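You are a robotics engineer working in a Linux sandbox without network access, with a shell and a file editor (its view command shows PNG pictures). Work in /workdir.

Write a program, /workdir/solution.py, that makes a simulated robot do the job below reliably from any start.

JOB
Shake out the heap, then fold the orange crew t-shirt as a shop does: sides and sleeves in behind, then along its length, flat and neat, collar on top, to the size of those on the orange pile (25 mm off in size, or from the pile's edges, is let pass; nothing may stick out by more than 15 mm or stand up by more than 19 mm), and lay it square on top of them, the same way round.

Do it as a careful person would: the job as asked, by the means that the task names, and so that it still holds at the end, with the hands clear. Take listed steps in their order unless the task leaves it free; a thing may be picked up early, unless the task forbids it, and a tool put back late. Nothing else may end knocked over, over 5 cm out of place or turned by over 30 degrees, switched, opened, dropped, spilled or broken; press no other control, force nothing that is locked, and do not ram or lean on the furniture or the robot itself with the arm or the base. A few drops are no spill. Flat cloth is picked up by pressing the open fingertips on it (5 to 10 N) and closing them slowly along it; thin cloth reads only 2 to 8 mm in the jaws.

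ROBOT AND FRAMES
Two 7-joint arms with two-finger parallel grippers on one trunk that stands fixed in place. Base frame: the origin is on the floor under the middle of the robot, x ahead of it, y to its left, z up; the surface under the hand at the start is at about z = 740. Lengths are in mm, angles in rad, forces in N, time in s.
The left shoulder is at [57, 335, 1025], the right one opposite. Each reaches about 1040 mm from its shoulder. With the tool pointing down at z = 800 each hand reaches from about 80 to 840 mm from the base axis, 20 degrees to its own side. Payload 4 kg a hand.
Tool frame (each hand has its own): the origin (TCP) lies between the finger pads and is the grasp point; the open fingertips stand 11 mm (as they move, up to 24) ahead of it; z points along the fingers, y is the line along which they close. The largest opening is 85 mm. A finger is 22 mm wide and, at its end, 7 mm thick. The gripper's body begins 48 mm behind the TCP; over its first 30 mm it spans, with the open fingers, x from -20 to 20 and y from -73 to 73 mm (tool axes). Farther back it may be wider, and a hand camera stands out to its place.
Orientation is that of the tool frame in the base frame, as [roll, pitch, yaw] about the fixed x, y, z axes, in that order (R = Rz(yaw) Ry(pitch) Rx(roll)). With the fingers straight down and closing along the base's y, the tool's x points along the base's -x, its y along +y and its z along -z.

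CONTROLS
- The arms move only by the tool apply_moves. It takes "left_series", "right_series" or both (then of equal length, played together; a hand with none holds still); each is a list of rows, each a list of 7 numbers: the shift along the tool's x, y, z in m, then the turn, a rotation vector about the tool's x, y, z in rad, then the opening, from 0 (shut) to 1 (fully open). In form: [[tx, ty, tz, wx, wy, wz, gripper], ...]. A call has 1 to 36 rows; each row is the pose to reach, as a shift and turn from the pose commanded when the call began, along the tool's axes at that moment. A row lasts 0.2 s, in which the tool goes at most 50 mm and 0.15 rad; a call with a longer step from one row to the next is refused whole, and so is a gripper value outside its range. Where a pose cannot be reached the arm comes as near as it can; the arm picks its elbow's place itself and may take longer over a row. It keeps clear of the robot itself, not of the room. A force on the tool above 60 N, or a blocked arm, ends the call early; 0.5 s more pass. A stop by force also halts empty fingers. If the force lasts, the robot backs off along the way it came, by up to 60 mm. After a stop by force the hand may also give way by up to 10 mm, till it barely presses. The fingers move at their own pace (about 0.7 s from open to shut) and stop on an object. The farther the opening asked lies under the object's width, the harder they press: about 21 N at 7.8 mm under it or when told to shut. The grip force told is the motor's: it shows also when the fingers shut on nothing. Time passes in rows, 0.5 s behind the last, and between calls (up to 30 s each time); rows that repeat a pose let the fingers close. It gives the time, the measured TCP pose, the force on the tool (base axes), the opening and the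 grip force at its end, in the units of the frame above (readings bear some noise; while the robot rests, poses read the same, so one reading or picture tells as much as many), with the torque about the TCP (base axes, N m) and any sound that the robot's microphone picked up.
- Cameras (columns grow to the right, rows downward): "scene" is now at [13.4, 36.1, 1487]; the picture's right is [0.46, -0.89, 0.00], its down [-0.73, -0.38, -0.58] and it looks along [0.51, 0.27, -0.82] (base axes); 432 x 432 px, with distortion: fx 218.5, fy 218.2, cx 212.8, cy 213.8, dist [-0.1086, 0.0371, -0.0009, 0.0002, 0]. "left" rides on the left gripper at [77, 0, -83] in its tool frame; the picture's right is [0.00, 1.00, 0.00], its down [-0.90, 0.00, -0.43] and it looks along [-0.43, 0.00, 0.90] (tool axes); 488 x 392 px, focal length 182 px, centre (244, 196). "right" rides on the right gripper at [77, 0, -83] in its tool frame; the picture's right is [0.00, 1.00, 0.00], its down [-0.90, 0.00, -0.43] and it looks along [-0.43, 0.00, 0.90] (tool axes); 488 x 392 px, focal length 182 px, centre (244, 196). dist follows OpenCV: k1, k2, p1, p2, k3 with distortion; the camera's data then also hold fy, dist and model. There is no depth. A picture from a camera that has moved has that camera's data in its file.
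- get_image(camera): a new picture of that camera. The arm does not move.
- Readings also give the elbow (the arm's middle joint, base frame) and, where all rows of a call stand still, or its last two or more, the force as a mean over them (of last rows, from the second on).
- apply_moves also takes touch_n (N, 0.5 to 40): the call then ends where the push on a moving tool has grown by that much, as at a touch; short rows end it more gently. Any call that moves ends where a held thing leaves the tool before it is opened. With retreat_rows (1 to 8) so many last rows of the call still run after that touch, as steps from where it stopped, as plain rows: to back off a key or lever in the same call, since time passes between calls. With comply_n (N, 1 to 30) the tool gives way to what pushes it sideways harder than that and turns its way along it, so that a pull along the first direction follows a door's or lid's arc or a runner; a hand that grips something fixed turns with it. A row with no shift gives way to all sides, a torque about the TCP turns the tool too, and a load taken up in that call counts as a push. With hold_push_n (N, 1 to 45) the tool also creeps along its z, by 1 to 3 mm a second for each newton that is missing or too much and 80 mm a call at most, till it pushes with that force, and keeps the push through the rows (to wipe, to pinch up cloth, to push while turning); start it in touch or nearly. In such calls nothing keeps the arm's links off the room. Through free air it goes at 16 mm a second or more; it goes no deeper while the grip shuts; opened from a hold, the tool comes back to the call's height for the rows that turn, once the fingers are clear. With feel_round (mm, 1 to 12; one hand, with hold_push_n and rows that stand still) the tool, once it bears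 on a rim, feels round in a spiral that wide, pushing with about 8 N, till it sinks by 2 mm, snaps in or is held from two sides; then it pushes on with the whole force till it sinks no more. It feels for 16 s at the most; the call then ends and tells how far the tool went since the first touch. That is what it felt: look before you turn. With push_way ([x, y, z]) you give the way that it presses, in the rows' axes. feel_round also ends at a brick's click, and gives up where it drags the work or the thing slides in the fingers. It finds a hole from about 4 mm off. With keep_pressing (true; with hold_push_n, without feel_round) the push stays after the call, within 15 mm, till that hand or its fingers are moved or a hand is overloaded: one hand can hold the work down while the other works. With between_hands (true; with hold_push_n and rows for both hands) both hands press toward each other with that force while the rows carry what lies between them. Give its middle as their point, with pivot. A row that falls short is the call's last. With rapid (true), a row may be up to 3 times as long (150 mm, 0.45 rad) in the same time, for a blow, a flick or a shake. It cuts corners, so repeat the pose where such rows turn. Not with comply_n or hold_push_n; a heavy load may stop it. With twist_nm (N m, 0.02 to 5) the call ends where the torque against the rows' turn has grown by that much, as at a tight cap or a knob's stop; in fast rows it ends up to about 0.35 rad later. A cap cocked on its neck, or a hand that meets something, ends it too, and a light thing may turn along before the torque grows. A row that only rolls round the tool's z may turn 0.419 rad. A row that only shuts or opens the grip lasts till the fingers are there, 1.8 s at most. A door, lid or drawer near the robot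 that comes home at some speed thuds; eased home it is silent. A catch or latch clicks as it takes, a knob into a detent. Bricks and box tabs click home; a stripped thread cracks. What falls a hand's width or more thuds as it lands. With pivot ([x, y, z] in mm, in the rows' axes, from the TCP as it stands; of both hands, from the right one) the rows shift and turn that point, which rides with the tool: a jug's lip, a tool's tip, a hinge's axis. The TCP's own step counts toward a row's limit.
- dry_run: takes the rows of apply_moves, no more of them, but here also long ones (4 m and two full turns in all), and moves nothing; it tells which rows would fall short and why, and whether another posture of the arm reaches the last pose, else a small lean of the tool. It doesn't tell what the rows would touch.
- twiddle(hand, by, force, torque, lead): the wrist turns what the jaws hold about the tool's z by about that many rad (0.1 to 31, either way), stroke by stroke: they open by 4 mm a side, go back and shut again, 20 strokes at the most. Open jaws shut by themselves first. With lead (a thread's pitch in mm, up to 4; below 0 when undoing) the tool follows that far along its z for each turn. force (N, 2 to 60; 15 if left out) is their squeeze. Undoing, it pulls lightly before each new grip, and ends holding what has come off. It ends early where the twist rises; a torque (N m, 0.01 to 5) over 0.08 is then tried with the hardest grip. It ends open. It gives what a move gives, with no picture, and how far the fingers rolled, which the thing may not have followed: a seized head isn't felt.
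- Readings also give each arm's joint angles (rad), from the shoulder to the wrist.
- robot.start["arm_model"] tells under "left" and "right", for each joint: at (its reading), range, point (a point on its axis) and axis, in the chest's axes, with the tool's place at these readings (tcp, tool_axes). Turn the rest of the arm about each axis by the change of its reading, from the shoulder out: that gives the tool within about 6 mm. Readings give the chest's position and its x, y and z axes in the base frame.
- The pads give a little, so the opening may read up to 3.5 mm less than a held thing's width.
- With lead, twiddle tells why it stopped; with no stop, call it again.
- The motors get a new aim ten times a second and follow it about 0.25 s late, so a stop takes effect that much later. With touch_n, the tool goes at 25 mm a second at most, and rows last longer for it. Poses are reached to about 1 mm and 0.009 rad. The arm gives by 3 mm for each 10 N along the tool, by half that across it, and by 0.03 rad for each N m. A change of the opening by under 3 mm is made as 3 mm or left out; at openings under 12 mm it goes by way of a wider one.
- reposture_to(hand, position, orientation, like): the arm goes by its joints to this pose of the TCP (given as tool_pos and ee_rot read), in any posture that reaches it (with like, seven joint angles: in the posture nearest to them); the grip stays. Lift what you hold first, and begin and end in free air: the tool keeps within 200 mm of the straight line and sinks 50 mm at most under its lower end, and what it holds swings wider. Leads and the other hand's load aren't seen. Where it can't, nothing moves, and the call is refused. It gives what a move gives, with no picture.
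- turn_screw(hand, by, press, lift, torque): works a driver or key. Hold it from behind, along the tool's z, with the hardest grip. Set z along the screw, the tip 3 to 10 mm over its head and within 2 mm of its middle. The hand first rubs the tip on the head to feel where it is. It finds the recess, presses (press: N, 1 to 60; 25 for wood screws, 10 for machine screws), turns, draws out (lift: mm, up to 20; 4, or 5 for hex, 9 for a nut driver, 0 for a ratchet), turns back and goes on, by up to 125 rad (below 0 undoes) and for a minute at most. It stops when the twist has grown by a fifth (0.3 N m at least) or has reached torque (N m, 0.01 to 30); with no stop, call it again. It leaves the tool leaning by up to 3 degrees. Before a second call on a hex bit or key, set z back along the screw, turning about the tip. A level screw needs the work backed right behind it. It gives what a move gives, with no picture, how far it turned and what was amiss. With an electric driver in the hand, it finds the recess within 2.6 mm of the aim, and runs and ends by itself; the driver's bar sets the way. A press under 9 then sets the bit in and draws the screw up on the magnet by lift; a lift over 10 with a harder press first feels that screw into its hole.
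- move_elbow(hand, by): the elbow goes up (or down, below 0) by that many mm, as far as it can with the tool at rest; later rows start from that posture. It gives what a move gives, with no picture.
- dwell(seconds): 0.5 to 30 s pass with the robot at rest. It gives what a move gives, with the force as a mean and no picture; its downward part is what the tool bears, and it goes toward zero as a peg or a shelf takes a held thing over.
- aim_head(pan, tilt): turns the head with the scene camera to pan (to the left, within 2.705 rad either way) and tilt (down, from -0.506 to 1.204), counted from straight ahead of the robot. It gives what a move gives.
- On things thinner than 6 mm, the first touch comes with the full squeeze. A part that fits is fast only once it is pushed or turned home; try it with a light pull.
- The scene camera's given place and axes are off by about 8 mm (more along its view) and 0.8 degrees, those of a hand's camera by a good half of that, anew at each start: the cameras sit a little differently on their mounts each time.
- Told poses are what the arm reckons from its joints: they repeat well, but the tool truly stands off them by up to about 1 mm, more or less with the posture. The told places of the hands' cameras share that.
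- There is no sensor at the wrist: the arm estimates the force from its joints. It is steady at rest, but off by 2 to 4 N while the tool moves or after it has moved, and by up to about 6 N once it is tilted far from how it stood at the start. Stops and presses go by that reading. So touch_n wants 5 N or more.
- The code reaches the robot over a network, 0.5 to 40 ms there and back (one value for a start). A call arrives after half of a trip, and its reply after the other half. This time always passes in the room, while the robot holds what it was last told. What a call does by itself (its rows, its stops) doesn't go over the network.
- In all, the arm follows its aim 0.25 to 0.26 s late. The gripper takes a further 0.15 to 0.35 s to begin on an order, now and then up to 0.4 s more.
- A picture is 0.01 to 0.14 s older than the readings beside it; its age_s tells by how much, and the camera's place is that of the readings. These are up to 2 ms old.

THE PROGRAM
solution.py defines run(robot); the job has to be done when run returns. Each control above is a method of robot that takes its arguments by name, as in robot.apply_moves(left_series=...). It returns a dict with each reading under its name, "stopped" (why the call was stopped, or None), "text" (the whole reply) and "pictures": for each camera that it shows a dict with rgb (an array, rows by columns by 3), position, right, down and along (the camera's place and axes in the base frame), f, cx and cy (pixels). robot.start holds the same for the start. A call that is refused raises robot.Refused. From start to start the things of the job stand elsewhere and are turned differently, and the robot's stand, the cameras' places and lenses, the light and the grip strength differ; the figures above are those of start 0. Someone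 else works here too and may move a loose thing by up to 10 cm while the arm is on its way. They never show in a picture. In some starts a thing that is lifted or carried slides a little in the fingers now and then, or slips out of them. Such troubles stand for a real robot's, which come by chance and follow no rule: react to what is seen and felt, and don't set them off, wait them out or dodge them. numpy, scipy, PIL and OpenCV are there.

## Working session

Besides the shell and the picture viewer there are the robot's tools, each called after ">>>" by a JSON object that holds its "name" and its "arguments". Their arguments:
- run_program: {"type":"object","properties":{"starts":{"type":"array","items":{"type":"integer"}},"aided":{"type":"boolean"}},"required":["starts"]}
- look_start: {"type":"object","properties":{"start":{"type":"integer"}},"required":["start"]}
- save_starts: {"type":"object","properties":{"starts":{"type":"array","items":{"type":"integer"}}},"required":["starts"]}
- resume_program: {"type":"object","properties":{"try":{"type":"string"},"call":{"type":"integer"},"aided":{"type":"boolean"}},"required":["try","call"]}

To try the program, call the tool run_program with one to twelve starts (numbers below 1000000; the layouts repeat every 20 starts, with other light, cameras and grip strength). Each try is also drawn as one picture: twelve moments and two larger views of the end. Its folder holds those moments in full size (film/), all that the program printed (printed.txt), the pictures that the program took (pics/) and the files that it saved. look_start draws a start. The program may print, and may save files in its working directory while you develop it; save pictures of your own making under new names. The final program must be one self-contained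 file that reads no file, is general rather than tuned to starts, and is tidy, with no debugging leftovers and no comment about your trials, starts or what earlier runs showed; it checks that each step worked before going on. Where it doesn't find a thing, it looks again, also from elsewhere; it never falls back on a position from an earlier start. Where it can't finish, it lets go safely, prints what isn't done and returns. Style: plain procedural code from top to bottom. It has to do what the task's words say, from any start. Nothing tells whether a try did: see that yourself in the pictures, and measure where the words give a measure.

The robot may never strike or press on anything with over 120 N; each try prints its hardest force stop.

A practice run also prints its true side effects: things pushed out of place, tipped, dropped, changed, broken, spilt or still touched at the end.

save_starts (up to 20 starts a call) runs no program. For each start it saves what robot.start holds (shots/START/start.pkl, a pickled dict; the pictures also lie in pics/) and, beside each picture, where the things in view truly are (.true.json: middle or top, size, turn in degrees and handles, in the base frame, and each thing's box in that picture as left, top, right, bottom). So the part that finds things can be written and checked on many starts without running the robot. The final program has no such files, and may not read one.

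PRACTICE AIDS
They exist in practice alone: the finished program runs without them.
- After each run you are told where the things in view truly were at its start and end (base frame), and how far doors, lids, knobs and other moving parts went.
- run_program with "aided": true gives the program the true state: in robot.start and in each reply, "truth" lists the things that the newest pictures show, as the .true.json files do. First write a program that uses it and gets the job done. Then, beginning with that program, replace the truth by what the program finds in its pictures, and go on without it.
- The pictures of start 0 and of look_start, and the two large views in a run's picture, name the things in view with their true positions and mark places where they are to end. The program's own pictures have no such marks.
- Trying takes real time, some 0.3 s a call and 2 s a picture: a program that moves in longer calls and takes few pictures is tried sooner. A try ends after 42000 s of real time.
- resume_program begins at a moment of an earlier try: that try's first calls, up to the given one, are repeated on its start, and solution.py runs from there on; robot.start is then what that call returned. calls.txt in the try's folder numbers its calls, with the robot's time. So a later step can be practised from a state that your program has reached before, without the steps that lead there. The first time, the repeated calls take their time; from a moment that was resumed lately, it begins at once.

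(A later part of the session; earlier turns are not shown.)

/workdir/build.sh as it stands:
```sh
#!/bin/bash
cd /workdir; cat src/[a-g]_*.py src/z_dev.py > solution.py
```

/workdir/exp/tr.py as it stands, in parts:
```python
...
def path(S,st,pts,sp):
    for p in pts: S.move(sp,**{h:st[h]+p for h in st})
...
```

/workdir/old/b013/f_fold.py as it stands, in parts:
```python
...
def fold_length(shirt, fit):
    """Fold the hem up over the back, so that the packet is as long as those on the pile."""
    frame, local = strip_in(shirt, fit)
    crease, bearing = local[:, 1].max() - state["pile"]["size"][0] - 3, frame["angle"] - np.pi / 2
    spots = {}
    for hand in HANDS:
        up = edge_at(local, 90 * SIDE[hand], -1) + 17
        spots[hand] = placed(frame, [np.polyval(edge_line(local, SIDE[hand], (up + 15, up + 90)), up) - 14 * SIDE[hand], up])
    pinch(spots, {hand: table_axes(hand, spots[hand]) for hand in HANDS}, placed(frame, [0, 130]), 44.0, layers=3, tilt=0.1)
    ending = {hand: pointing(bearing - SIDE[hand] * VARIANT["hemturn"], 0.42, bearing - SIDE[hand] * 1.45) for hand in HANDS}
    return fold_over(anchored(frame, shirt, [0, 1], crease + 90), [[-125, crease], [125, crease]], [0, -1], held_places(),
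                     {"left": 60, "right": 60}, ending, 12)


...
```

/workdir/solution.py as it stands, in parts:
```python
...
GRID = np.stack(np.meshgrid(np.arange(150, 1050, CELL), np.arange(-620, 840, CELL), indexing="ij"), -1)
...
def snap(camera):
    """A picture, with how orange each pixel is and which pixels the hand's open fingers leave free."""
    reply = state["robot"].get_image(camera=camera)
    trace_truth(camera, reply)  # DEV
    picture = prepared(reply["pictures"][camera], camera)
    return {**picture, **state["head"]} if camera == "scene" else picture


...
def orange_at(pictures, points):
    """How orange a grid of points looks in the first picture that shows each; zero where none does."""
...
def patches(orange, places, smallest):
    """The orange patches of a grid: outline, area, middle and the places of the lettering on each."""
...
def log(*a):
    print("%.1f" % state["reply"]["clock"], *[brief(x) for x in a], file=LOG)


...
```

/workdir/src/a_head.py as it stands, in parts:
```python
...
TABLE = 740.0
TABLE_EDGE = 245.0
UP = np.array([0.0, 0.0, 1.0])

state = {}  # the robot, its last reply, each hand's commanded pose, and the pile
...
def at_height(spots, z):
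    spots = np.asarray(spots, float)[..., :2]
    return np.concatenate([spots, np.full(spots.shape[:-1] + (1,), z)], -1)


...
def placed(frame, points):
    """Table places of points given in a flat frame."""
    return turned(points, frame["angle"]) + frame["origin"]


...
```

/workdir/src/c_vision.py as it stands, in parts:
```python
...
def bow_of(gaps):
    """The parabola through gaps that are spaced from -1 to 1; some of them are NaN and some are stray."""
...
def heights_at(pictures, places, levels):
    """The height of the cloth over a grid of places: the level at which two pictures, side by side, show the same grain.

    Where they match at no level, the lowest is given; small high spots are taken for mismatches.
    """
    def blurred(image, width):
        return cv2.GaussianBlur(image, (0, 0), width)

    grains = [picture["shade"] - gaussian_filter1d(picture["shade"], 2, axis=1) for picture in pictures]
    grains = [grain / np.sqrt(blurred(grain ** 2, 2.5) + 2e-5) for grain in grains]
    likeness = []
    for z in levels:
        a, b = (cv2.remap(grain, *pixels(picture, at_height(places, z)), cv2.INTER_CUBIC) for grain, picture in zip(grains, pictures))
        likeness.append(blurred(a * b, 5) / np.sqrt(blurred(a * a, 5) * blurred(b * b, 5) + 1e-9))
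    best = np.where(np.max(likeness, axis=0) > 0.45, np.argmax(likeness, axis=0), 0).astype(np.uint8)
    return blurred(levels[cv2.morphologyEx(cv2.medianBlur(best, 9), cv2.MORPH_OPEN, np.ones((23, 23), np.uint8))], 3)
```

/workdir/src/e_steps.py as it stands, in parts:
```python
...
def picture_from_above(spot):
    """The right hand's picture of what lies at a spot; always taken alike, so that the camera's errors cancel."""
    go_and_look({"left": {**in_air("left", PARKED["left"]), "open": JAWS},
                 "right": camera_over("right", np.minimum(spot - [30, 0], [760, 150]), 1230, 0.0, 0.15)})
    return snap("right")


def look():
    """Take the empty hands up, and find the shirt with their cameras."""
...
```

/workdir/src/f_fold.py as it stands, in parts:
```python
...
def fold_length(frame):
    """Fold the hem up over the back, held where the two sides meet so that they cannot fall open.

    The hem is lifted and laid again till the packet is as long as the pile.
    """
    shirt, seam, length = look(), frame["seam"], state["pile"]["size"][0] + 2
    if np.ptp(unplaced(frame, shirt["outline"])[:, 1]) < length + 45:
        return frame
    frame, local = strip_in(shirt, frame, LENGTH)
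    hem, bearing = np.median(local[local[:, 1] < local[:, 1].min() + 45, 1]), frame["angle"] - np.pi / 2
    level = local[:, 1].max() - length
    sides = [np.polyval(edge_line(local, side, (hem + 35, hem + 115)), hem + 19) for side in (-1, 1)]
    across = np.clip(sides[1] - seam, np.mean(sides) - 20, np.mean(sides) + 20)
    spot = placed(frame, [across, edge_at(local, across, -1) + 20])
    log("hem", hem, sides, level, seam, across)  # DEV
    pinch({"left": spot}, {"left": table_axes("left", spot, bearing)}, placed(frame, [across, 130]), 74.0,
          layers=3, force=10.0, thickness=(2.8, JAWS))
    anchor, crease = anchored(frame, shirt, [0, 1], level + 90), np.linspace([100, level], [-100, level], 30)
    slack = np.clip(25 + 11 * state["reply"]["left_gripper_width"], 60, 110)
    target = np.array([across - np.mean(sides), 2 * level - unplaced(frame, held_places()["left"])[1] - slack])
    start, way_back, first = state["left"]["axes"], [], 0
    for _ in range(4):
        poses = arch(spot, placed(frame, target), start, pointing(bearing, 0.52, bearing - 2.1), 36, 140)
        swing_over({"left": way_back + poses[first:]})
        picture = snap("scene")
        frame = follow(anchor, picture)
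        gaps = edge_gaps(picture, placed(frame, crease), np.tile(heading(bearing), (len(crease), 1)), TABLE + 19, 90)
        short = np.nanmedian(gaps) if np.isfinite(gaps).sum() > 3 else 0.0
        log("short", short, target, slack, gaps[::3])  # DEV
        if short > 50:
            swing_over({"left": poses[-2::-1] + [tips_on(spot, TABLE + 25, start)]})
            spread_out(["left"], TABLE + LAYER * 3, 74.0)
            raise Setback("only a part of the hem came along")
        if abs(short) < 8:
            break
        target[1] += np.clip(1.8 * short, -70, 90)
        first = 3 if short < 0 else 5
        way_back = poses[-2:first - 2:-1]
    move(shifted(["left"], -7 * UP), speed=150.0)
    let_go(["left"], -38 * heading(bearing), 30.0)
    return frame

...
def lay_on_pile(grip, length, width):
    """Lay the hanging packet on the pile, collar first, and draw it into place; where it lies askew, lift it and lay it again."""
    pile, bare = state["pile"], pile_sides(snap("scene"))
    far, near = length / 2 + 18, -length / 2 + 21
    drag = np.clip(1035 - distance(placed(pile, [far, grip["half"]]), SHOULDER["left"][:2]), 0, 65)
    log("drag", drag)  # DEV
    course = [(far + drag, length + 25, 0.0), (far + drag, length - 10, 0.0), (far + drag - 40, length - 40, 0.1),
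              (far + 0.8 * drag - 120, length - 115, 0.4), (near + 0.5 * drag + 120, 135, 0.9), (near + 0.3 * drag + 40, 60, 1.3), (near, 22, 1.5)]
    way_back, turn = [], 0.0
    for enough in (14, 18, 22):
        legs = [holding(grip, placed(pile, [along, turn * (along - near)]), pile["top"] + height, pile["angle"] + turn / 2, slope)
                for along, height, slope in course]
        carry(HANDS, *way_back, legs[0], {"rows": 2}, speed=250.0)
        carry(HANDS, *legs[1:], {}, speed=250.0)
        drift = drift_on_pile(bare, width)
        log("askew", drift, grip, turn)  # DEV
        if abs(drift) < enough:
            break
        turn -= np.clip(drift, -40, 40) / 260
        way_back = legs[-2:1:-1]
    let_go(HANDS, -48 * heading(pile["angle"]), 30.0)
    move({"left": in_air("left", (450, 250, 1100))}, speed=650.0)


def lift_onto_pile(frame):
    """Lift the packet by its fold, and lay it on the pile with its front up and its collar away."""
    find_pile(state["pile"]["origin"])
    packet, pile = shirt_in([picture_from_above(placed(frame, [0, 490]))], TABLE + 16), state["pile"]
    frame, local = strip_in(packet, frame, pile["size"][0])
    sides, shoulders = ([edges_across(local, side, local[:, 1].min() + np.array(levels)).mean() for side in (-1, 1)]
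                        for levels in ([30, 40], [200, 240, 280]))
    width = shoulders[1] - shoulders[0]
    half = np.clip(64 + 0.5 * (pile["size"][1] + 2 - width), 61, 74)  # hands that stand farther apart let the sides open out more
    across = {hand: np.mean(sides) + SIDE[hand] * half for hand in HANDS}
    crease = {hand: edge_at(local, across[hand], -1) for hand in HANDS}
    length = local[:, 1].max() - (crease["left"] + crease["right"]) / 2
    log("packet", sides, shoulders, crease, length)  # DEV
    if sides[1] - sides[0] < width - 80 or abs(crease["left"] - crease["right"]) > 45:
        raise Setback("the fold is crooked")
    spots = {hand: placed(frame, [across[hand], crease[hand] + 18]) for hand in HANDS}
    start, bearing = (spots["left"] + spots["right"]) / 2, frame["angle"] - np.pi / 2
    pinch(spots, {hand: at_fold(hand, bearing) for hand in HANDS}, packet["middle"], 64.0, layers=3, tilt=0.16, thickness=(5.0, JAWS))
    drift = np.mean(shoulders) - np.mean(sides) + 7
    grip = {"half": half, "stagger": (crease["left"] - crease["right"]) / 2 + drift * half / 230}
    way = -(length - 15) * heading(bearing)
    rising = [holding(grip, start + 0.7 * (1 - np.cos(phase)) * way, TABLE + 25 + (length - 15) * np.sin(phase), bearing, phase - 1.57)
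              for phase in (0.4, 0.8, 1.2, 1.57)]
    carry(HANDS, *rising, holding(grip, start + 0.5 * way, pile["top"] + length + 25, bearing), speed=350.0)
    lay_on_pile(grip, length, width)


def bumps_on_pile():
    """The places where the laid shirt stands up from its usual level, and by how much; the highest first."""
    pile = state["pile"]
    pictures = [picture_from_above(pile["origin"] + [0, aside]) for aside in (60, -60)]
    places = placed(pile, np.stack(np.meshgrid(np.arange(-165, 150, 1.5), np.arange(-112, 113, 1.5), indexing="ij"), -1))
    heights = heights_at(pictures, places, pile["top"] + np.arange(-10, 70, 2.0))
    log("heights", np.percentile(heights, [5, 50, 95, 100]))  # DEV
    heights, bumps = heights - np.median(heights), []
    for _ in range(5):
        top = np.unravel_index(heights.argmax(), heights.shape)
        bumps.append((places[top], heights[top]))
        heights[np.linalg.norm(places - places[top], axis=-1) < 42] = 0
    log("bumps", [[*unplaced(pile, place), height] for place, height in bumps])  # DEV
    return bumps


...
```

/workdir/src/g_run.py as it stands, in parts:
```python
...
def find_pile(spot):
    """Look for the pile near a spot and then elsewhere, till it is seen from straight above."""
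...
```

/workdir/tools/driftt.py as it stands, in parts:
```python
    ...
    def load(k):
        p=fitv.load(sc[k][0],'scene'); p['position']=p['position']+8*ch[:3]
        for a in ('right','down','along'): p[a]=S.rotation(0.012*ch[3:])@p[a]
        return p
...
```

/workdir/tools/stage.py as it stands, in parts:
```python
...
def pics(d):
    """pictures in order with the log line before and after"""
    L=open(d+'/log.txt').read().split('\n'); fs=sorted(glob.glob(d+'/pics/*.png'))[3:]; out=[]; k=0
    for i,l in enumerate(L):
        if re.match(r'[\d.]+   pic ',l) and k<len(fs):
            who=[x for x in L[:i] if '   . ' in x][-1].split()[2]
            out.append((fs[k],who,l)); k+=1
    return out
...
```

```bash
cd /workdir && cat src/g_run.py src/z_dev.py; cat tools/final.py
```

```text
# ---------------------------------------------------------------- the job

def check_time():
    if state["reply"]["clock"] > TIME_LIMIT:
        raise DeadEnd("the shirt would not lie flat in the time")


def find_pile(spot):
    """Look for the pile near a spot and then elsewhere, till it is seen from straight above."""
    elsewhere = [(480.0, -380.0), (760.0, -380.0), (620.0, -50.0)]
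    for _ in range(7):
        found = patches(orange_at([picture_from_above(spot)], at_height(GRID, TABLE + 32)), GRID, 40000)
        if found:
            pile = rectangle_of(min(found, key=lambda patch: patch["middle"][1])["outline"])
            spot, last = pile["origin"], spot
            if distance(spot, last) < 25:
                state["pile"] = {**pile, "top": TABLE + 39}
                log("pile", state["pile"])  # DEV
                return
        elif elsewhere:
            spot = np.array(elsewhere.pop(0))
    raise DeadEnd("the orange pile is not to be seen")


def free_hands(keep_right=False):
    """Set down what the hands hold, and take them up open; the right hand may keep its hold."""
    hands = ["left"] if keep_right and holds("right") else HANDS
    aloft = [hand for hand in HANDS if holds(hand) and state[hand]["at"][2] > TABLE + 120]
    try:
        if hands == HANDS and len(aloft) == 2:
            span = min(hands_apart(), 500)
            move(abreast(np.array([450.0, 330.0]), 1100, span, 0.0), abreast(np.array([700.0, 330.0]), TABLE + 110, span, 0.0))
        elif hands == HANDS and aloft:
            hand, other = aloft[0], OTHER[aloft[0]]
            move(shifted([other], 60 * UP), {other: in_air(other, at_height(DRAWING[hand][2], 1080)), hand: in_air(hand, [480, 280, 1300])},
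                 {hand: in_air(hand, [620, 280, TABLE + 130])})
    except Setback as setback:
        print("Letting go where the hands are, as", setback)
    hands = [hand for hand in hands if holds(hand) or state[hand]["at"][2] < TABLE + 150]
    if hands:
        let_go(hands)


def begin(robot):
    state.update(robot=robot, reply=robot.start, tries=0, head={}, yaws={"left": 0.0, "right": 0.0})
    for hand in HANDS:
        state[hand] = {**measured(hand), "open": JAWS}
    unwound = {hand: azimuth(hand, state[hand]["at"]) - SIDE[hand] * robot.start[hand + "_joint angles"][6] / 2 for hand in HANDS}
    move({hand: {"at": state[hand]["at"] + 60 * UP, "axes": pointing(unwound[hand])} for hand in HANDS},
         {"left": camera_over("left", (560, 480), 1250), "right": camera_over("right", (590, -250), 1230, 0.0, 0.15)}, speed=650.0)
    note(robot.aim_head(pan=0.3, tilt=0.6))
    find_pile(np.array([620.0, -250.0]))


def persist(step, frame):
    """Run a step that begins with a look; where it is set back, let go and run it once more."""
    try:
        return step(frame)
    except Setback as setback:
        print("Once more, as", setback)
        log("SETBACK", setback)  # DEV
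        free_hands()
        return step(frame)


def fold_and_lay():
    """Shake the shirt out, fold it and lay it on the pile, beginning anew whenever it loses its shape."""
    for setbacks in range(12):
        try:
            if setbacks:
                check_time()
                free_hands(keep_right=setbacks % 3 > 0)
            frame = fold_right_side(open_flap(*shake_out()))
            frame = persist(fold_left_side, frame)
            frame = persist(fold_length, frame)
            return persist(lift_onto_pile, frame)
        except Setback as setback:
            print("Beginning anew, as", setback)
            log("SETBACK", setback)  # DEV
    raise DeadEnd("the shirt lost its shape again and again")


def clear_hands():
    try:
        free_hands()
        go_and_look({hand: {**in_air(hand, PARKED[hand]), "open": JAWS} for hand in HANDS})
    except Setback as setback:
        print("The hands may not be clear:", setback)


def run(robot):
    missing = "the shirt is not folded and laid on the pile"
    try:
        begin(robot)
        fold_and_lay()
        missing = "the shirt on the pile is not flattened and checked"
        state["all"] = True  # DEV
        bump, beyond = pat_flat(), overhang()
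        log("END", bump, beyond)  # DEV
        finale()  # DEV
    except (Setback, DeadEnd) as reason:
        print("Not done: %s, as %s." % (missing, reason))
        return clear_hands()
    print("The shirt lies folded on the pile, at most %.0f mm beyond its edges and %.0f mm uneven." % (max(beyond.max(), 0), bump))
    if beyond.max() > 25 or bump > 19:
        print("Not done: it does not lie as square and flat as asked.")


import os, re, time
START = int(re.findall(r"\d+", os.getcwd())[-1])
TIME_LIMIT = float(os.environ.get("TL", 95))
MOCK = "/local/" in os.getcwd()
K = int(os.environ.get("VAR", START)) % 12
T0 = time.time()
LOG = open("log.txt", "w", buffering=1)


def brief(x):
    if isinstance(x, dict):
        return "{" + " ".join("%s=%s" % (k, brief(v)) for k, v in x.items()) + "}"
    if isinstance(x, (np.ndarray, list, tuple)):
        return "[" + ",".join(brief(v) for v in x) + "]"
    return ("%.0f" if abs(x) > 8 else "%.2f") % x if isinstance(x, (float, np.floating)) else str(x)


def log(*a):
    print("%.1f" % state["reply"]["clock"], *[brief(x) for x in a], file=LOG)


def trace(rows, r):
    import inspect
    who = [f.function for f in inspect.stack()[2:8] if f.function not in ("move", "play", "carry", "go_and_look", "<module>")][:2]
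    log("  .", "<".join(who), len(next(iter(rows.values()))), *["| %s %s F%s w%.1f lag%.0f q%s" % (h[0], brief(r[h + "_tool_pos"]), np.round(r[h + "_wrist_force"]).astype(int).tolist(), r[h + "_gripper_width"], lag(h, rows[h][-1]), np.round(r[h + "_joint angles"], 1).tolist()) for h in rows], r["stopped"] or "", "t%d" % (time.time() - T0))
    state.setdefault("tape", []).append({h: [(p["at"].tolist(), p["axes"].tolist(), p["open"]) for p in v] for h, v in rows.items()})
    if "/local/" in os.getcwd():
        import json
        json.dump(state["tape"], open("tape.json", "w"))


def trace_truth(camera, r):
    if camera == "scene":
        import json
        state.setdefault("arms", []).append({k: np.asarray(v).tolist() for k, v in state["reply"].items() if k.endswith(("_elbow", "_tool_pos", "_ee_rot"))})
        json.dump(state["arms"], open("arms.json", "w"))
    t = r.get("truth") or []
    t = t["things"] if isinstance(t, dict) else t
    log("  pic", camera, *[{k: v for k, v in th.items() if k not in ("name", "box")} for th in t if th["name"].startswith("orange") or state.get("all")])


def log_fit(fit, shirt):
    log("FIT", dict(score=fit["score"], origin=fit["origin"], angle=wrapped(fit["angle"]), ink=fit["ink"], face=fit.get("face"), area=shirt["area"] / 1000, neck=share_met(fit, (-85, 85), (600, 700)),
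                    sh=[share_met(fit, (s * 85, s * 200), (600, 700)) for s in (-1, 1)], sl=[share_met(fit, (s * 200, s * 400), (380, 700)) for s in (-1, 1)],
                    side=[share_met(fit, (s * 235, s * 260), (30, 370)) for s in (-1, 1)], hem=[share_met(fit, (s * 150, s * 250), (0, 100)) for s in (-1, 1)]))


def peek(tag, both=False):
    log(tag)
    snap("scene")


def profile(tag):
    log(tag)
    state["all"] = tag == "end"
    snap("scene")


def finale():
    pile = state["pile"]
    go_and_look({"right": camera_over("right", np.minimum(pile["origin"], [600, 0]) + [-60, -300], 1080, 1.0, 0.75)})
    snap("right")


def from_flat(robot):
    begin(robot)
    fit = {"origin": np.array([930.0, 250.0]), "angle": np.pi / 2 + 0.07, "score": 0, "ink": 0}
    shirt = look()
    fit = settle(fit, *resample(shirt["outline"], 4))
    spots = {"left": placed(fit, [-222, 20]), "right": placed(fit, [-330, 520])}
    pinch(spots, {"left": table_axes("left", spots["left"]), "right": table_axes("right", spots["right"], -0.68)}, placed(fit, [0, 300]), 40.0)
    frame = fold_right_side({**anchored(fit, shirt, [1, 0.55], 262), "held corner": [-212, 20]})
    lift_onto_pile(fold_length(fold_left_side(frame)))
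    log("END", pat_flat(), overhang())
"""final.py DIRS: final extents (scale-corrected, in the true frame of the pile) and what led to them"""
import sys,re,glob,json,os,cv2,numpy as np
ds=[os.path.abspath(d) for d in sys.argv[1:]]; os.chdir('/tmp/w1'); sys.path[:0]=['/workdir','/workdir/tools']
import solution as S, fitv
from stage import pics
S.GRID2=np.stack(np.meshgrid(np.arange(250,1050,1.0),np.arange(-600,100,1.0),indexing='ij'),-1)
def outline(f,z,near):
    p=fitv.load(f,'right'); F=S.patches(S.orange_at([p],S.at_height(S.GRID2,z)),S.GRID2,40000)
    return min(F,key=lambda q:S.distance(q['middle'],near))['outline']
R=[]
for d in ds:
    L=open(d+'/log.txt').read()
    if ' END ' not in L: continue
    P=pics(d)
    v=list(map(float,re.findall(r' pile \{origin=\[(.*?),(.*?)\] angle=(\S+) size=\[(.*?),(.*?)\]',L)[-1]))
    bare=[f for f,w,l in P if w.startswith('picture_from_above<find')][-1]; last=[f for f,w,l in P if w.startswith('picture_from_above<over')][-1]
    fr=S.rectangle_of(outline(bare,772,v[:2])); s=np.mean(fr['size']/[352,273])
    o=S.unplaced(fr,outline(last,786,v[:2]))/s
    near=-np.median(o[(o[:,0]<-120)&(np.abs(o[:,1])<95),0]); nearx=-o[:,0].min(); far=o[:,0].max()
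    sd=lambda sg,a,b: np.median(sg*o[(o[:,0]>a)&(o[:,0]<b)&(sg*o[:,1]>0),1])
    l=[l for f,w,l in P if f==last][0]; neck=None
    B=re.search(r'centre=\[([-\d.]+),([-\d.]+),769\] size=\[286,372,20\] yaw=([-\d.]+)',l)
    if B:
        b=np.array(B.groups(),float); T={'origin':b[:2],'angle':np.radians(b[2]+90)}
        neck=S.unplaced(T,eval(re.search(r'neck=(\[.*?\])',l)[1])[:2])
    pk=re.findall(r' packet \[(\S+),(\S+)\] \[(\S+),(\S+)\] \{left=(\S+) right=(\S+)\} (\S+)',L)[-1]; pk=np.array(pk,float)
    T=L[L.rfind(' packet '):]
    w=re.findall(r'<lift_onto_pile|lift_onto_pile<',T) and re.search(r'\. lift_onto_pile<.*?\| l .*? w(\S+) .*?\| r .*? w(\S+) ',T).groups()
    n=len(re.findall(' askew ',T)); npin=len(re.findall(r' pinch \{',T)); dr=re.findall(r' drag (\S+)',T)[0]
    print('%s/%s s %.3f Lt %3.0f Wt %3.0f | near %3.0f max %3.0f far %3.0f neck %4.0f L %3.0f gain %3.0f | left %3.0f %3.0f max %3.0f right %3.0f %3.0f max %3.0f W %3.0f gain %3.0f| w %s lays %d pinches %d drag %s'%(d[-12:-9],d[-3:],s,pk[6]/s,(pk[3]-pk[2])/s,near,nearx,far,neck[0] if neck is not None else 0,near+(neck[0]+17 if neck is not None else far),near+(neck[0]+17 if neck is not None else far)-pk[6]/s,
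      sd(1,-140,-60),sd(1,60,130),o[:,1].max(),sd(-1,-140,-60),sd(-1,60,130),-o[:,1].min(),sd(1,60,130)+sd(-1,60,130),sd(1,60,130)+sd(-1,60,130)-(pk[3]-pk[2])/s,w,n,npin,dr))
```

```bash
cd /workdir && mkdir -p old/b020 && cp -n src/*.py old/b020/ && cat > /tmp/e1.py <<'EOF'
import sys; sys.path[:0]=['tools']; from ed import *
# 1. the right camera's height
sub('src/e_steps.py','''    return snap("right")


def look():''','''    picture = snap("right")
    return {**picture, "position": picture["position"] + state["camera lift"] * UP}


def look():''')
sub('src/g_run.py','''def free_hands(keep_right=False):''','''def adjust_hand_camera():
    """Correct the right camera's height, so that the pile seems to stand still while the camera moves over it."""
    places = placed(state["pile"], np.stack(np.meshgrid(np.arange(-230, 231.0), np.arange(-190, 191.0), indexing="ij"), -1))
    pictures = [picture_from_above(state["pile"]["origin"] + [0, aside]) for aside in (80, -80)]
    found = [patches(orange_at([picture], at_height(places, PILE_RIM)), places, 40000) for picture in pictures]
    if all(found):
        share = (found[0][0]["middle"][1] - found[1][0]["middle"][1]) / (pictures[0]["position"][1] - pictures[1]["position"][1])
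        log("camera", share, found[0][0]["area"], found[1][0]["area"])  # DEV
        state["camera lift"] = (pictures[0]["position"][2] - PILE_RIM) * share / (1 - share) if abs(share) < 0.06 else 0.0


def free_hands(keep_right=False):''')
sub('src/g_run.py','at_height(GRID, TABLE + 32)), GRID, 40000)','at_height(GRID, PILE_RIM)), GRID, 40000)')
sub('src/g_run.py','state["pile"] = {**pile, "top": TABLE + 39}','state["pile"] = {**pile, "top": PILE_RIM + 7}')
sub('src/a_head.py','TABLE_EDGE = 245.0\n','TABLE_EDGE = 245.0\nPILE_RIM = TABLE + 32  # the height at which the pile\'s upper shirt is widest\n')
sub('src/g_run.py','''    state.update(robot=robot, reply=robot.start, tries=0, head={}, yaws={"left": 0.0, "right": 0.0})''',
'''    state.update({"robot": robot, "reply": robot.start, "tries": 0, "head": {}, "camera lift": 0.0, "yaws": {"left": 0.0, "right": 0.0}})''')
sub('src/g_run.py','''    find_pile(np.array([620.0, -250.0]))
''','''    find_pile(np.array([620.0, -250.0]))
    adjust_hand_camera()
    find_pile(state["pile"]["origin"])
''')
EOF
python3 /tmp/e1.py && ./build.sh && cat > /tmp/t1.py <<'EOF'
import sys,re,glob,os,numpy as np
ds=sorted(glob.glob('/workdir/runs/0[12][089]_start???')); os.chdir('/tmp/w1'); sys.path[:0]=['/workdir','/workdir/tools']
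import solution as S, fitv
from stage import pics
R=[]
for d in ds:
    L=open(d+'/log.txt').read()
    P=[f for f,w,l in pics(d) if w.startswith('picture_from_above<find')]
    m=re.findall(r' pile \{origin=\[(.*?),(.*?)\] angle=(\S+) size=\[(.*?),(.*?)\]',L)
    if not m or len(P)<2: continue
    v=list(map(float,m[0])); pile={'origin':np.array(v[:2]),'angle':v[2]}
    pp=[fitv.load(f,'right') for f in P[:2]]
    base=pp[0]['position'][:2]-pp[1]['position'][:2]
    if np.linalg.norm(base)<50: continue
    places=S.placed(pile,np.stack(np.meshgrid(np.arange(-230,231.0),np.arange(-190,191.0),indexing='ij'),-1))
    F=[S.patches(S.orange_at([p],S.at_height(places,772)),places,40000)[0] for p in pp]
    share=(F[0]['middle']-F[1]['middle'])@base/(base@base)
    s=np.sqrt(F[1]['area']/ (352*273*0.975))
    print(d[-12:],np.round(base),'s par %.3f  s area %.3f  areas %.0f %.0f'%(1-share,s,F[0]['area'],F[1]['area']), v[3:])
    if abs(F[0]['area']/F[1]['area']-1)<0.01: R.append((1-share,s))
R=np.array(R); print(len(R),R.mean(0),R.std(0),np.std(R[:,0]-R[:,1]))
EOF
python3 /tmp/t1.py
```

```text
018_start212 [-104.  -56.] s par 0.816  s area 0.998  areas 79762 93370 [353.0, 273.0]
018_start213 [-52.  66.] s par 0.982  s area 0.987  areas 91800 91196 [347.0, 270.0]
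018_start214 [ 55. -56.] s par 0.961  s area 0.985  areas 90988 90984 [349.0, 269.0]
018_start215 [ 90. -53.] s par 0.951  s area 0.998  areas 91325 93234 [351.0, 273.0]
018_start216 [72. -3.] s par 0.991  s area 1.006  areas 95503 94802 [356.0, 275.0]
018_start217 [51.  0.] s par 0.972  s area 0.988  areas 91896 91458 [349.0, 270.0]
018_start218 [ 69. -33.] s par 0.963  s area 0.985  areas 90939 90945 [349.0, 269.0]
018_start222 [-28.  51.] s par 1.007  s area 1.011  areas 96111 95814 [356.0, 277.0]
018_start226 [111. -67.] s par 0.929  s area 0.998  areas 90606 93252 [351.0, 273.0]
018_start227 [43. 52.] s par 0.970  s area 0.977  areas 90167 89437 [344.0, 267.0]
019_start228 [-58. -54.] s par 0.979  s area 0.984  areas 90338 90720 [348.0, 269.0]
019_start229 [-0. 63.] s par 0.970  s area 0.974  areas 89597 88813 [345.0, 267.0]
019_start230 [ 78. -69.] s par 0.959  s area 0.979  areas 89943 89774 [347.0, 268.0]
019_start231 [-6. 64.] s par 0.989  s area 0.993  areas 92701 92466 [349.0, 272.0]
019_start232 [-108.  -62.] s par 0.810  s area 1.000  areas 78409 93741 [353.0, 274.0]
019_start233 [-53.  71.] s par 0.978  s area 0.995  areas 93111 92705 [350.0, 272.0]
019_start234 [ 40. -68.] s par 0.998  s area 0.994  areas 92221 92596 [351.0, 272.0]
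019_start235 [ 94. -45.] s par 0.963  s area 1.021  areas 95911 97612 [359.0, 279.0]
019_start236 [71. -7.] s par 0.958  s area 0.972  areas 89477 88577 [345.0, 266.0]
019_start238 [ 74. -33.] s par 0.974  s area 1.001  areas 93291 93852 [352.0, 274.0]
020_start240 [ 38. -69.] s par 0.983  s area 0.988  areas 91601 91413 [348.0, 270.0]
020_start242 [-35.  57.] s par 0.999  s area 0.999  areas 94229 93464 [354.0, 273.0]
020_start243 [ 7. 68.] s par 1.004  s area 1.000  areas 94777 93731 [351.0, 274.0]
020_start244 [ 45. -41.] s par 0.966  s area 0.975  areas 89053 89012 [344.0, 267.0]
020_start246 [105. -63.] s par 0.945  s area 0.993  areas 90314 92376 [351.0, 271.0]
020_start247 [42. 55.] s par 1.019  s area 1.024  areas 99317 98260 [361.0, 280.0]
020_start248 [-57. -50.] s par 0.975  s area 0.995  areas 92284 92777 [353.0, 272.0]
020_start249 [ 6. 66.] s par 0.994  s area 0.994  areas 93327 92547 [349.0, 272.0]
020_start250 [ 73. -77.] s par 0.981  s area 0.998  areas 93650 93331 [352.0, 273.0]
020_start251 [-3. 67.] s par 1.005  s area 1.016  areas 97315 96788 [358.0, 279.0]
21 [0.98070827 0.99160042] [0.01391302 0.01111378] 0.00867774171748323
```

```bash
cd /workdir && cat > /tmp/e2.py <<'EOF'
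import sys; sys.path[:0]=['tools']; from ed import *
F='src/f_fold.py'
sub(F,'state["pile"]["size"][0] + 2\n','state["pile"]["size"][0] - 3\n')
sub(F,'across = np.clip(sides[1] - seam, np.mean(sides) - 20, np.mean(sides) + 20)','across = np.clip(sides[1] - seam - 20, np.mean(sides) - 35, np.mean(sides) + 5)')
sub(F,'''        log("short", short, target, slack, gaps[::3])  # DEV
        if short > 50:''','''        log("short", short, bow_of(gaps), target, slack, gaps[::3])  # DEV
        if short > 50 or abs(bow_of(gaps)[1]) > 25:''')
sub(F,'if abs(short) < 8:','if abs(short) < 6:')
sub(F,'far, near = length / 2 + 18, -length / 2 + 21','far, near = length / 2 + 18, -length / 2 + 14')
sub(F,'half = np.clip(64 + 0.5 * (pile["size"][1] + 2 - width), 61, 74)','half = np.clip(62 + 0.4 * (pile["size"][1] + 2 - width), 60, 70)')
sub(F,'np.arange(-112, 113, 1.5)','np.arange(-120, 121, 1.5)')
sub('src/c_vision.py','np.ones((23, 23), np.uint8)','np.ones((15, 15), np.uint8)')
EOF
python3 /tmp/e2.py && ./build.sh && python3 tools/final.py runs/020_start??? && for d in runs/020_start???; do echo $d; grep -E " (hem|packet) " $d/log.txt; awk '/ hem /{f=1} f&&/ short /' $d/log.txt; done
```

```text
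020/240 s 0.997 Lt 332 Wt 259 | near 188 max 192 far 173 neck  146 L 351 gain  19 | left 133 150 max 154 right 134 150 max 151 W 300 gain  41| w ('7.6', '8.1') lays 2 pinches 1 drag 65
020/241 s 1.022 Lt 352 Wt 272 | near 172 max 175 far 198 neck  188 L 377 gain  25 | left 135 155 max 156 right 134 150 max 155 W 306 gain  34| w ('6.5', '6.8') lays 1 pinches 1 drag 65
020/242 s 1.010 Lt 342 Wt 259 | near 184 max 187 far 188 neck  168 L 368 gain  27 | left 133 149 max 151 right 131 132 max 135 W 281 gain  22| w ('6.4', '6.7') lays 1 pinches 1 drag 65
020/243 s 1.009 Lt 346 Wt 270 | near 179 max 182 far 196 neck  169 L 365 gain  19 | left 139 146 max 147 right 139 150 max 151 W 296 gain  27| w ('6.9', '6.9') lays 1 pinches 1 drag 65
020/244 s 0.984 Lt 331 Wt 268 | near 178 max 181 far 178 neck  158 L 352 gain  21 | left 134 154 max 158 right 131 146 max 147 W 300 gain  32| w ('6.4', '6.0') lays 1 pinches 1 drag 65
020/245 s 0.983 Lt 344 Wt 281 | near 192 max 195 far 192 neck  168 L 377 gain  33 | left 133 143 max 144 right 135 138 max 139 W 281 gain   0| w ('9.3', '7.0') lays 1 pinches 1 drag 65
020/247 s 1.033 Lt 365 Wt 278 | near 178 max 182 far 204 neck  198 L 393 gain  28 | left 135 138 max 153 right 145 153 max 154 W 291 gain  13| w ('6.0', '7.2') lays 1 pinches 1 drag 65
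020/249 s 1.004 Lt 340 Wt 269 | near 178 max 193 far 192 neck  173 L 368 gain  28 | left 133 139 max 141 right 134 152 max 152 W 291 gain  22| w ('7.6', '7.9') lays 1 pinches 1 drag 65
020/250 s 1.007 Lt 344 Wt 265 | near 188 max 194 far 178 neck  151 L 356 gain  12 | left 139 153 max 154 right 129 133 max 134 W 286 gain  21| w ('7.6', '7.2') lays 1 pinches 1 drag 65
020/251 s 1.026 Lt 351 Wt 274 | near 187 max 193 far 204 neck  186 L 390 gain  39 | left 135 160 max 162 right 138 136 max 139 W 296 gain  22| w ('7.6', '6.9') lays 1 pinches 1 drag 65
runs/020_start240
99.2 hem -1.95 [-95,117] 336 118 -0.93
119.9 packet [-122,124] [-126,132] {left=346 right=353} 331
112.5 short -4.74 [-12,593] 64 [nan,nan,nan,nan,1.75,-0.78,-3.40,-5.63,-8,-9]
runs/020_start241
92.8 hem 7.23 [-78,149] 329 124 25
112.8 packet [-122,147] [-142,136] {left=323 right=316} 360
103.1 short 18 [-10,534] 100 [nan,nan,nan,nan,nan,14,15,18,19,20]
105.7 short 3.73 [-10,567] 100 [nan,nan,nan,nan,nan,1.36,1.90,3.73,5.77,4.93]
runs/020_start242
96.0 hem 9 [-87,130] 322 118 12
113.1 packet [-117,126] [-130,132] {left=336 right=326} 345
105.8 short 1.07 [-9,512] 104 [nan,nan,nan,nan,nan,nan,-3.31,-0.53,1.33,2.47]
runs/020_start243
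100.4 hem 3.96 [-104,113] 318 104 9
117.9 packet [-130,138] [-137,135] {left=319 right=324} 349
110.6 short -7.09 [4.81,504] 110 [nan,nan,nan,nan,nan,-6.76,-7.21,-8,-7.65,-6.65]
runs/020_start244
97.9 hem -10 [-85,121] 331 107 14
120.5 packet [-116,124] [-129,135] {left=346 right=350} 326
109.7 short -10 [-3.51,584] 69 [nan,nan,nan,nan,-8,-7.37,-8,-10,-10,-10]
113.1 short -2.45 [-3.51,567] 69 [nan,nan,nan,nan,2.03,1.92,-0.44,-3.89,-6.53,-7.96]
runs/020_start245
84.9 hem 33 [-134,93] 338 121 -28
105.0 packet [-122,132] [-138,138] {left=327 right=337} 338
94.7 short -14 [-7.64,522] 102 [nan,nan,nan,nan,nan,-9,-12,-14,-15,-15]
98.1 short -0.85 [-7.64,497] 102 [nan,nan,nan,nan,nan,0.99,0.77,-0.57,-1.34,-2.33]
runs/020_start246
103.3 hem 0.00 [-89,115] 322 94 20
128.2 packet [-84,-10] [-140,140] {left=322 right=326} 355
133.4 packet [-82,-10] [-139,139] {left=322 right=326} 355
114.6 short 42 [7.53,562] 64 [nan,nan,2.12,11,21,36,57,70,82,nan]
117.5 short -12 [7.53,638] 64 [-49,-40,-33,-33,-23,2.20,31,57,50,13]
121.1 short -0.72 [7.53,618] 64 [nan,-35,-30,-25,-15,14,37,58,47,9]
runs/020_start247
106.5 hem 9 [-128,103] 307 112 -9
133.7 packet [-128,145] [-144,143] {left=297 right=303} 377
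126.9 short 2.27 [3.45,510] 69 [nan,nan,nan,nan,1.31,-3.33,-0.78,2.07,4.50,6.07]
runs/020_start248
runs/020_start249
93.6 hem 13 [-98,131] 329 116 15
110.5 packet [-112,130] [-138,132] {left=333 right=324} 341
103.0 short 3.76 [-1.40,530] 96 [nan,nan,nan,nan,-0.79,1.33,1.82,4.14,6.70,9]
runs/020_start250
94.7 hem 0.29 [-107,119] 332 113 6.68
112.8 packet [-122,134] [-134,133] {left=332 right=335} 346
105.1 short -6.01 [0.72,555] 92 [nan,nan,nan,-5.52,-4.42,-4.57,-6.43,-6.39,-6.50,-6.97]
runs/020_start251
91.7 hem -0.63 [-112,110] 322 123 -12
110.2 packet [-129,144] [-141,140] {left=312 right=322} 360
101.9 short -3.82 [-12,565] 61 [nan,nan,nan,0.84,-0.32,-1.25,-2.90,-5.32,-7.16,-10]
```

```bash
cd /workdir && sed -i 's/state\["pile"\]\["size"\]\[0\] - 3$/state["pile"]["size"][0] - 4/' src/f_fold.py && ./build.sh && for d in runs/01[5-9]_start??? runs/020_start???; do n=$(grep -c " depth " $d/log.txt); s=$(grep -c SETBACK $d/log.txt); e=$(grep -c " END " $d/log.txt); if [ $n -gt 1 -o $s -gt 0 -o $e -eq 0 ]; then echo "== $d lays $n setbacks $s end $e"; grep -E " (hang|trail|span|depth|crease|SETBACK|REFUSED) " $d/log.txt | cut -c1-120 | tr '\n' ';'; echo; grep " FIT " $d/log.txt | cut -c1-110; cat $d/printed.txt | head -5; fi; done
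```

```text
== runs/015_start175 lays 1 setbacks 0 end 0
24.4 hang right 569;28.0 trail 324 596;54.2 hang left 740;57.4 trail 356 778;68.0 span 650 720 718;70.7 depth 394;
10.6 FIT {score=337 origin=[230,-276] angle=-0.58 ink=315 face=None area=40 neck=0.54 sh=[0.67,0.00] sl=[0.01,
== runs/015_start177 lays 1 setbacks 1 end 0
22.2 hang right 649;25.7 trail 335 687;39.1 span 627 720 720;41.9 depth 478;56.1 crease [-0.82,223] 21 [-242,600];100.9 SETBACK a hand could not get to its place;
8.9 FIT {score=339 origin=[986,339] angle=2.20 ink=0.00 face=None area=40 neck=0.00 sh=[0.00,0.20] sl=[0.00,0.
56.1 FIT {score=1122 origin=[930,304] angle=1.79 ink=0.00 face=None area=197 neck=0.90 sh=[0.91,0.85] sl=[0.10
78.1 FIT {score=1122 origin=[922,294] angle=1.79 ink=0.00 face=None area=258 neck=0.90 sh=[0.35,0.72] sl=[0.00
== runs/015_start181 lays 1 setbacks 0 end 0
22.4 hang right 561;26.0 trail 338 597;48.6 hang left 740;51.7 trail 302 743;62.5 span 650 720 719;65.7 depth 318;
9.2 FIT {score=348 origin=[998,349] angle=2.21 ink=0.00 face=None area=42 neck=0.00 sh=[0.00,0.24] sl=[0.00,0.
77.2 FIT {score=406 origin=[527,-87] angle=-0.03 ink=0.00 face=None area=165 neck=0.71 sh=[0.62,0.12] sl=[0.03
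out of time
== runs/015_start182 lays 1 setbacks 1 end 1
25.1 hang right 625;29.1 trail 348 671;42.8 span 611 720 719;45.4 depth 434;61.1 crease [-0.90,212] -10 [-236,576];184.8 SETBACK a hand could not get to its place;
10.4 FIT {score=343 origin=[993,329] angle=2.19 ink=0.00 face=None area=41 neck=0.00 sh=[0.00,0.23] sl=[0.00,0
61.1 FIT {score=1249 origin=[929,263] angle=1.73 ink=0.00 face=None area=217 neck=0.82 sh=[0.89,0.94] sl=[0.28
92.0 FIT {score=1249 origin=[941,229] angle=1.71 ink=0.00 face=None area=270 neck=0.75 sh=[0.39,0.97] sl=[0.00
== runs/016_start186 lays 1 setbacks 2 end 0
22.5 hang right 740;26.3 trail 322 774;40.0 span 650 720 718;42.7 depth 398;55.5 crease [-1.18,333] 41 [-300,557];116.1 SETBACK a move was stopped: stopped in row 3 (left hand): the held thing left the tool; the commanded pose is now ;120.2 SETBACK a fold did not give the size that it should;
9.1 FIT {score=363 origin=[-52,56] angle=-0.86 ink=0.00 face=None area=44 neck=0.00 sh=[0.00,0.20] sl=[0.00,0.
55.5 FIT {score=1262 origin=[929,261] angle=1.57 ink=0.00 face=None area=194 neck=0.94 sh=[0.98,0.92] sl=[0.14
86.4 FIT {score=1262 origin=[934,232] angle=1.56 ink=0.00 face=None area=247 neck=0.87 sh=[0.32,0.95] sl=[0.00
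Once more, as a move was stopped: stopped in row 3 (left hand): the held thing left the tool; the commanded pose is now the measured one
Beginning anew, as a fold did not give the size that it should
Not done: the shirt is not folded and laid on the pile, as the shirt would not lie flat in the time.
== runs/017_start200 lays 1 setbacks 2 end 0
22.4 hang right 673;26.3 trail 362 730;41.0 span 650 720 719;43.8 depth 426;58.5 crease [-0.95,244] 10 [-264,559];114.5 SETBACK a hand could not get to its place;119.5 SETBACK a fold did not give the size that it should;
8.9 FIT {score=335 origin=[985,351] angle=2.21 ink=0.00 face=None area=40 neck=0.00 sh=[0.00,0.18] sl=[0.00,0.
58.5 FIT {score=1200 origin=[912,279] angle=1.71 ink=0.00 face=None area=203 neck=0.76 sh=[0.92,0.92] sl=[0.09
82.7 FIT {score=1200 origin=[912,280] angle=1.72 ink=0.00 face=None area=256 neck=0.78 sh=[0.20,0.95] sl=[0.00
Once more, as a hand could not get to its place
Beginning anew, as a fold did not give the size that it should
Not done: the shirt is not folded and laid on the pile, as the shirt would not lie flat in the time.
== runs/017_start202 lays 1 setbacks 1 end 0
23.7 hang right 597;27.7 trail 383 664;41.5 span 604 720 718;44.3 depth 402;56.9 crease [-0.92,251] 24 [-217,593];79.2 SETBACK the shirt did not open flat;
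9.4 FIT {score=330 origin=[78,664] angle=-2.26 ink=126 face=None area=37 neck=0.43 sh=[0.00,0.69] sl=[0.00,0.1
56.9 FIT {score=1120 origin=[923,272] angle=1.74 ink=0.00 face=None area=196 neck=0.81 sh=[0.91,0.74] sl=[0.16
Beginning anew, as the shirt did not open flat
Not done: the shirt is not folded and laid on the pile, as the shirt would not lie flat in the time.
== runs/017_start203 lays 1 setbacks 2 end 0
22.6 hang right 581;26.0 trail 369 638;40.5 span 578 720 719;43.0 depth 414;56.3 crease [-0.99,258] 14 [-231,574];111.5 SETBACK a hand could not get to its place;116.9 SETBACK a fold did not give the size that it should;
10.8 FIT {score=347 origin=[991,336] angle=2.19 ink=0.00 face=None area=41 neck=0.00 sh=[0.00,0.21] sl=[0.00,0
56.3 FIT {score=1125 origin=[923,253] angle=1.70 ink=0.00 face=None area=204 neck=0.68 sh=[0.92,0.87] sl=[0.17
76.0 FIT {score=1125 origin=[921,237] angle=1.70 ink=0.00 face=None area=263 neck=0.77 sh=[0.29,0.96] sl=[0.00
Once more, as a hand could not get to its place
Beginning anew, as a fold did not give the size that it should
Not done: the shirt is not folded and laid on the pile, as the shirt would not lie flat in the time.
== runs/017_start204 lays 1 setbacks 1 end 0
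22.6 hang right 625;25.9 trail 327 657;39.5 span 597 720 664;42.3 depth 458;56.5 crease [-0.82,216] 13 [-237,597];74.7 SETBACK the shirt did not open flat;
10.1 FIT {score=346 origin=[992,334] angle=2.19 ink=0.00 face=None area=42 neck=0.00 sh=[0.00,0.23] sl=[0.00,0
56.5 FIT {score=1007 origin=[934,337] angle=1.82 ink=0.00 face=None area=191 neck=0.59 sh=[0.72,0.97] sl=[0.14
Beginning anew, as the shirt did not open flat
Not done: the shirt is not folded and laid on the pile, as the shirt would not lie flat in the time.
== runs/017_start207 lays 1 setbacks 2 end 0
25.1 hang right 729;28.4 trail 366 792;42.1 span 650 720 720;44.9 depth 462;57.1 crease [-0.77,200] 9 [-259,554];102.8 SETBACK a hand could not get to its place;108.1 SETBACK a fold did not give the size that it should;
10.7 FIT {score=393 origin=[-73,58] angle=-0.87 ink=0.00 face=None area=41 neck=0.00 sh=[0.00,0.18] sl=[0.00,0
57.1 FIT {score=1161 origin=[892,296] angle=1.76 ink=0.00 face=None area=203 neck=0.80 sh=[0.78,0.96] sl=[0.13
76.6 FIT {score=1161 origin=[890,294] angle=1.76 ink=0.00 face=None area=242 neck=0.87 sh=[0.12,0.85] sl=[0.00
Once more, as a hand could not get to its place
Beginning anew, as a fold did not give the size that it should
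Not done: the shirt is not folded and laid on the pile, as the shirt would not lie flat in the time.
== runs/017_start208 lays 1 setbacks 2 end 0
24.4 hang right 613;28.4 trail 373 675;43.3 span 615 720 719;46.0 depth 378;57.6 crease [-0.95,263] 28 [-227,592];114.2 SETBACK a hand could not get to its place;120.2 REFUSED it found no way there; nothing moved;120.2 SETBACK a fold did not give the size that it should;
9.5 FIT {score=344 origin=[997,344] angle=2.20 ink=0.00 face=None area=40 neck=0.00 sh=[0.00,0.16] sl=[0.00,0.
57.6 FIT {score=1109 origin=[912,277] angle=1.71 ink=0.00 face=None area=196 neck=0.62 sh=[0.95,0.86] sl=[0.13
74.1 FIT {score=1109 origin=[903,265] angle=1.69 ink=0.00 face=None area=248 neck=0.81 sh=[0.10,0.50] sl=[0.00
Once more, as a hand could not get to its place
Beginning anew, as a fold did not give the size that it should
Not done: the shirt is not folded and laid on the pile, as the shirt would not lie flat in the time.
== runs/017_start210 lays 1 setbacks 2 end 0
24.0 hang right 740;27.2 trail 349 792;40.2 span 650 720 719;43.0 depth 454;57.9 crease [-0.78,231] 38 [-273,563];115.9 SETBACK a hand could not get to its place;120.6 SETBACK a fold did not give the size that it should;
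10.6 FIT {score=378 origin=[-67,71] angle=-0.87 ink=0.00 face=None area=41 neck=0.00 sh=[0.00,0.19] sl=[0.00,0
57.9 FIT {score=1018 origin=[918,285] angle=1.71 ink=0.00 face=None area=185 neck=0.61 sh=[0.91,0.67] sl=[0.13
82.2 FIT {score=1018 origin=[919,276] angle=1.71 ink=0.00 face=None area=231 neck=0.86 sh=[0.10,0.81] sl=[0.00
Once more, as a hand could not get to its place
Beginning anew, as a fold did not give the size that it should
Not done: the shirt is not folded and laid on the pile, as the shirt would not lie flat in the time.
== runs/018_start219 lays 1 setbacks 1 end 0
24.7 hang right 681;27.9 trail 333 720;41.0 span 650 720 721;43.8 depth 430;58.7 crease [-0.97,241] 2.62 2.31 [-265,565];99.0 SETBACK the folded corner could not be pinched alone;
11.5 FIT {score=344 origin=[987,333] angle=2.19 ink=0.00 face=None area=40 neck=0.00 sh=[0.00,0.20] sl=[0.00,0
58.7 FIT {score=1336 origin=[927,267] angle=1.69 ink=0.00 face=None area=209 neck=0.94 sh=[0.91,0.96] sl=[0.17
Beginning anew, as the folded corner could not be pinched alone
Not done: the shirt is not folded and laid on the pile, as the shirt would not lie flat in the time.
== runs/018_start222 lays 2 setbacks 1 end 0
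22.5 hang right 589;26.4 trail 328 620;41.5 span 560 720 719;44.2 depth 414;58.1 crease [-0.94,245] 13 3.31 [-235,581];67.6 SETBACK a move was stopped: stopped in row 14 (left hand): the held thing left the tool; the commanded pose is now ;78.1 hang right 697;81.2 trail 277 700;94.7 span 640 720 719;97.1 depth 394;
8.6 FIT {score=346 origin=[998,342] angle=2.20 ink=0.00 face=None area=40 neck=0.00 sh=[0.00,0.19] sl=[0.00,0.
58.1 FIT {score=1106 origin=[931,258] angle=1.70 ink=0.00 face=None area=206 neck=0.65 sh=[0.93,0.84] sl=[0.18
108.8 FIT {score=648 origin=[956,266] angle=1.72 ink=0.00 face=None area=173 neck=0.59 sh=[0.48,0.24] sl=[0.04
Beginning anew, as a move was stopped: stopped in row 14 (left hand): the held thing left the tool; the commanded pose is now the measured one
Not done: the shirt is not folded and laid on the pile, as the shirt would not lie flat in the time.
== runs/019_start238 lays 2 setbacks 2 end 0
20.7 hang right 641;24.6 trail 347 687;38.6 span 627 720 720;41.4 depth 438;54.5 crease [-0.97,252] 13 2.11 [-241,565];72.2 SETBACK the shirt did not open flat;80.2 hang right 633;83.5 trail 311 655;97.8 span 595 720 719;100.3 depth 442;112.1 crease [-1.03,272] 18 2.94 [-246,569];140.4 SETBACK the shirt did not open flat;
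8.9 FIT {score=340 origin=[987,335] angle=2.20 ink=0.00 face=None area=40 neck=0.00 sh=[0.00,0.19] sl=[0.00,0.
54.5 FIT {score=1125 origin=[923,255] angle=1.71 ink=0.00 face=None area=203 neck=0.71 sh=[0.93,0.84] sl=[0.12
112.1 FIT {score=1237 origin=[938,241] angle=1.67 ink=0.00 face=None area=202 neck=0.93 sh=[0.77,0.93] sl=[0.1
Beginning anew, as the shirt did not open flat
Beginning anew, as the shirt did not open flat
Not done: the shirt is not folded and laid on the pile, as the shirt would not lie flat in the time.
== runs/020_start246 lays 1 setbacks 2 end 0
24.1 hang right 740;27.4 trail 357 797;40.9 span 650 720 721;43.6 depth 482;57.6 crease [-0.84,241] 33 2.05 [-278,565];128.2 SETBACK the fold is crooked;133.4 SETBACK the fold is crooked;
10.6 FIT {score=369 origin=[-62,53] angle=-0.86 ink=0.00 face=None area=43 neck=0.00 sh=[0.00,0.16] sl=[0.00,0
57.6 FIT {score=1164 origin=[923,283] angle=1.69 ink=0.00 face=None area=189 neck=0.79 sh=[0.92,0.77] sl=[0.06
82.3 FIT {score=1164 origin=[929,255] angle=1.66 ink=0.00 face=None area=254 neck=0.84 sh=[0.33,0.94] sl=[0.00
Once more, as the fold is crooked
Beginning anew, as the fold is crooked
Not done: the shirt is not folded and laid on the pile, as the shirt would not lie flat in the time.
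== runs/020_start248 lays 2 setbacks 1 end 0
24.3 hang right 601;28.2 trail 329 633;42.7 span 573 720 719;45.5 depth 430;58.1 crease [-0.98,261] 19 3.52 [-240,567];68.0 SETBACK a move was stopped: stopped in row 9 (left hand): the held thing left the tool; the commanded pose is now t;73.9 hang right 673;77.7 trail 275 674;91.8 span 614 720 719;94.6 depth 374;106.0 crease [-1.19,431] 137 16 [-223,601];
8.9 FIT {score=344 origin=[987,343] angle=2.21 ink=0.00 face=None area=39 neck=0.00 sh=[0.00,0.17] sl=[0.00,0.
58.1 FIT {score=1250 origin=[930,248] angle=1.70 ink=0.00 face=None area=200 neck=0.88 sh=[0.79,0.95] sl=[0.13
106.0 FIT {score=872 origin=[941,230] angle=1.63 ink=0.00 face=None area=153 neck=0.65 sh=[0.83,0.51] sl=[0.06
Beginning anew, as a move was stopped: stopped in row 9 (left hand): the held thing left the tool; the commanded pose is now the measured one
Not done: the shirt is not folded and laid on the pile, as the shirt would not lie flat in the time.
```

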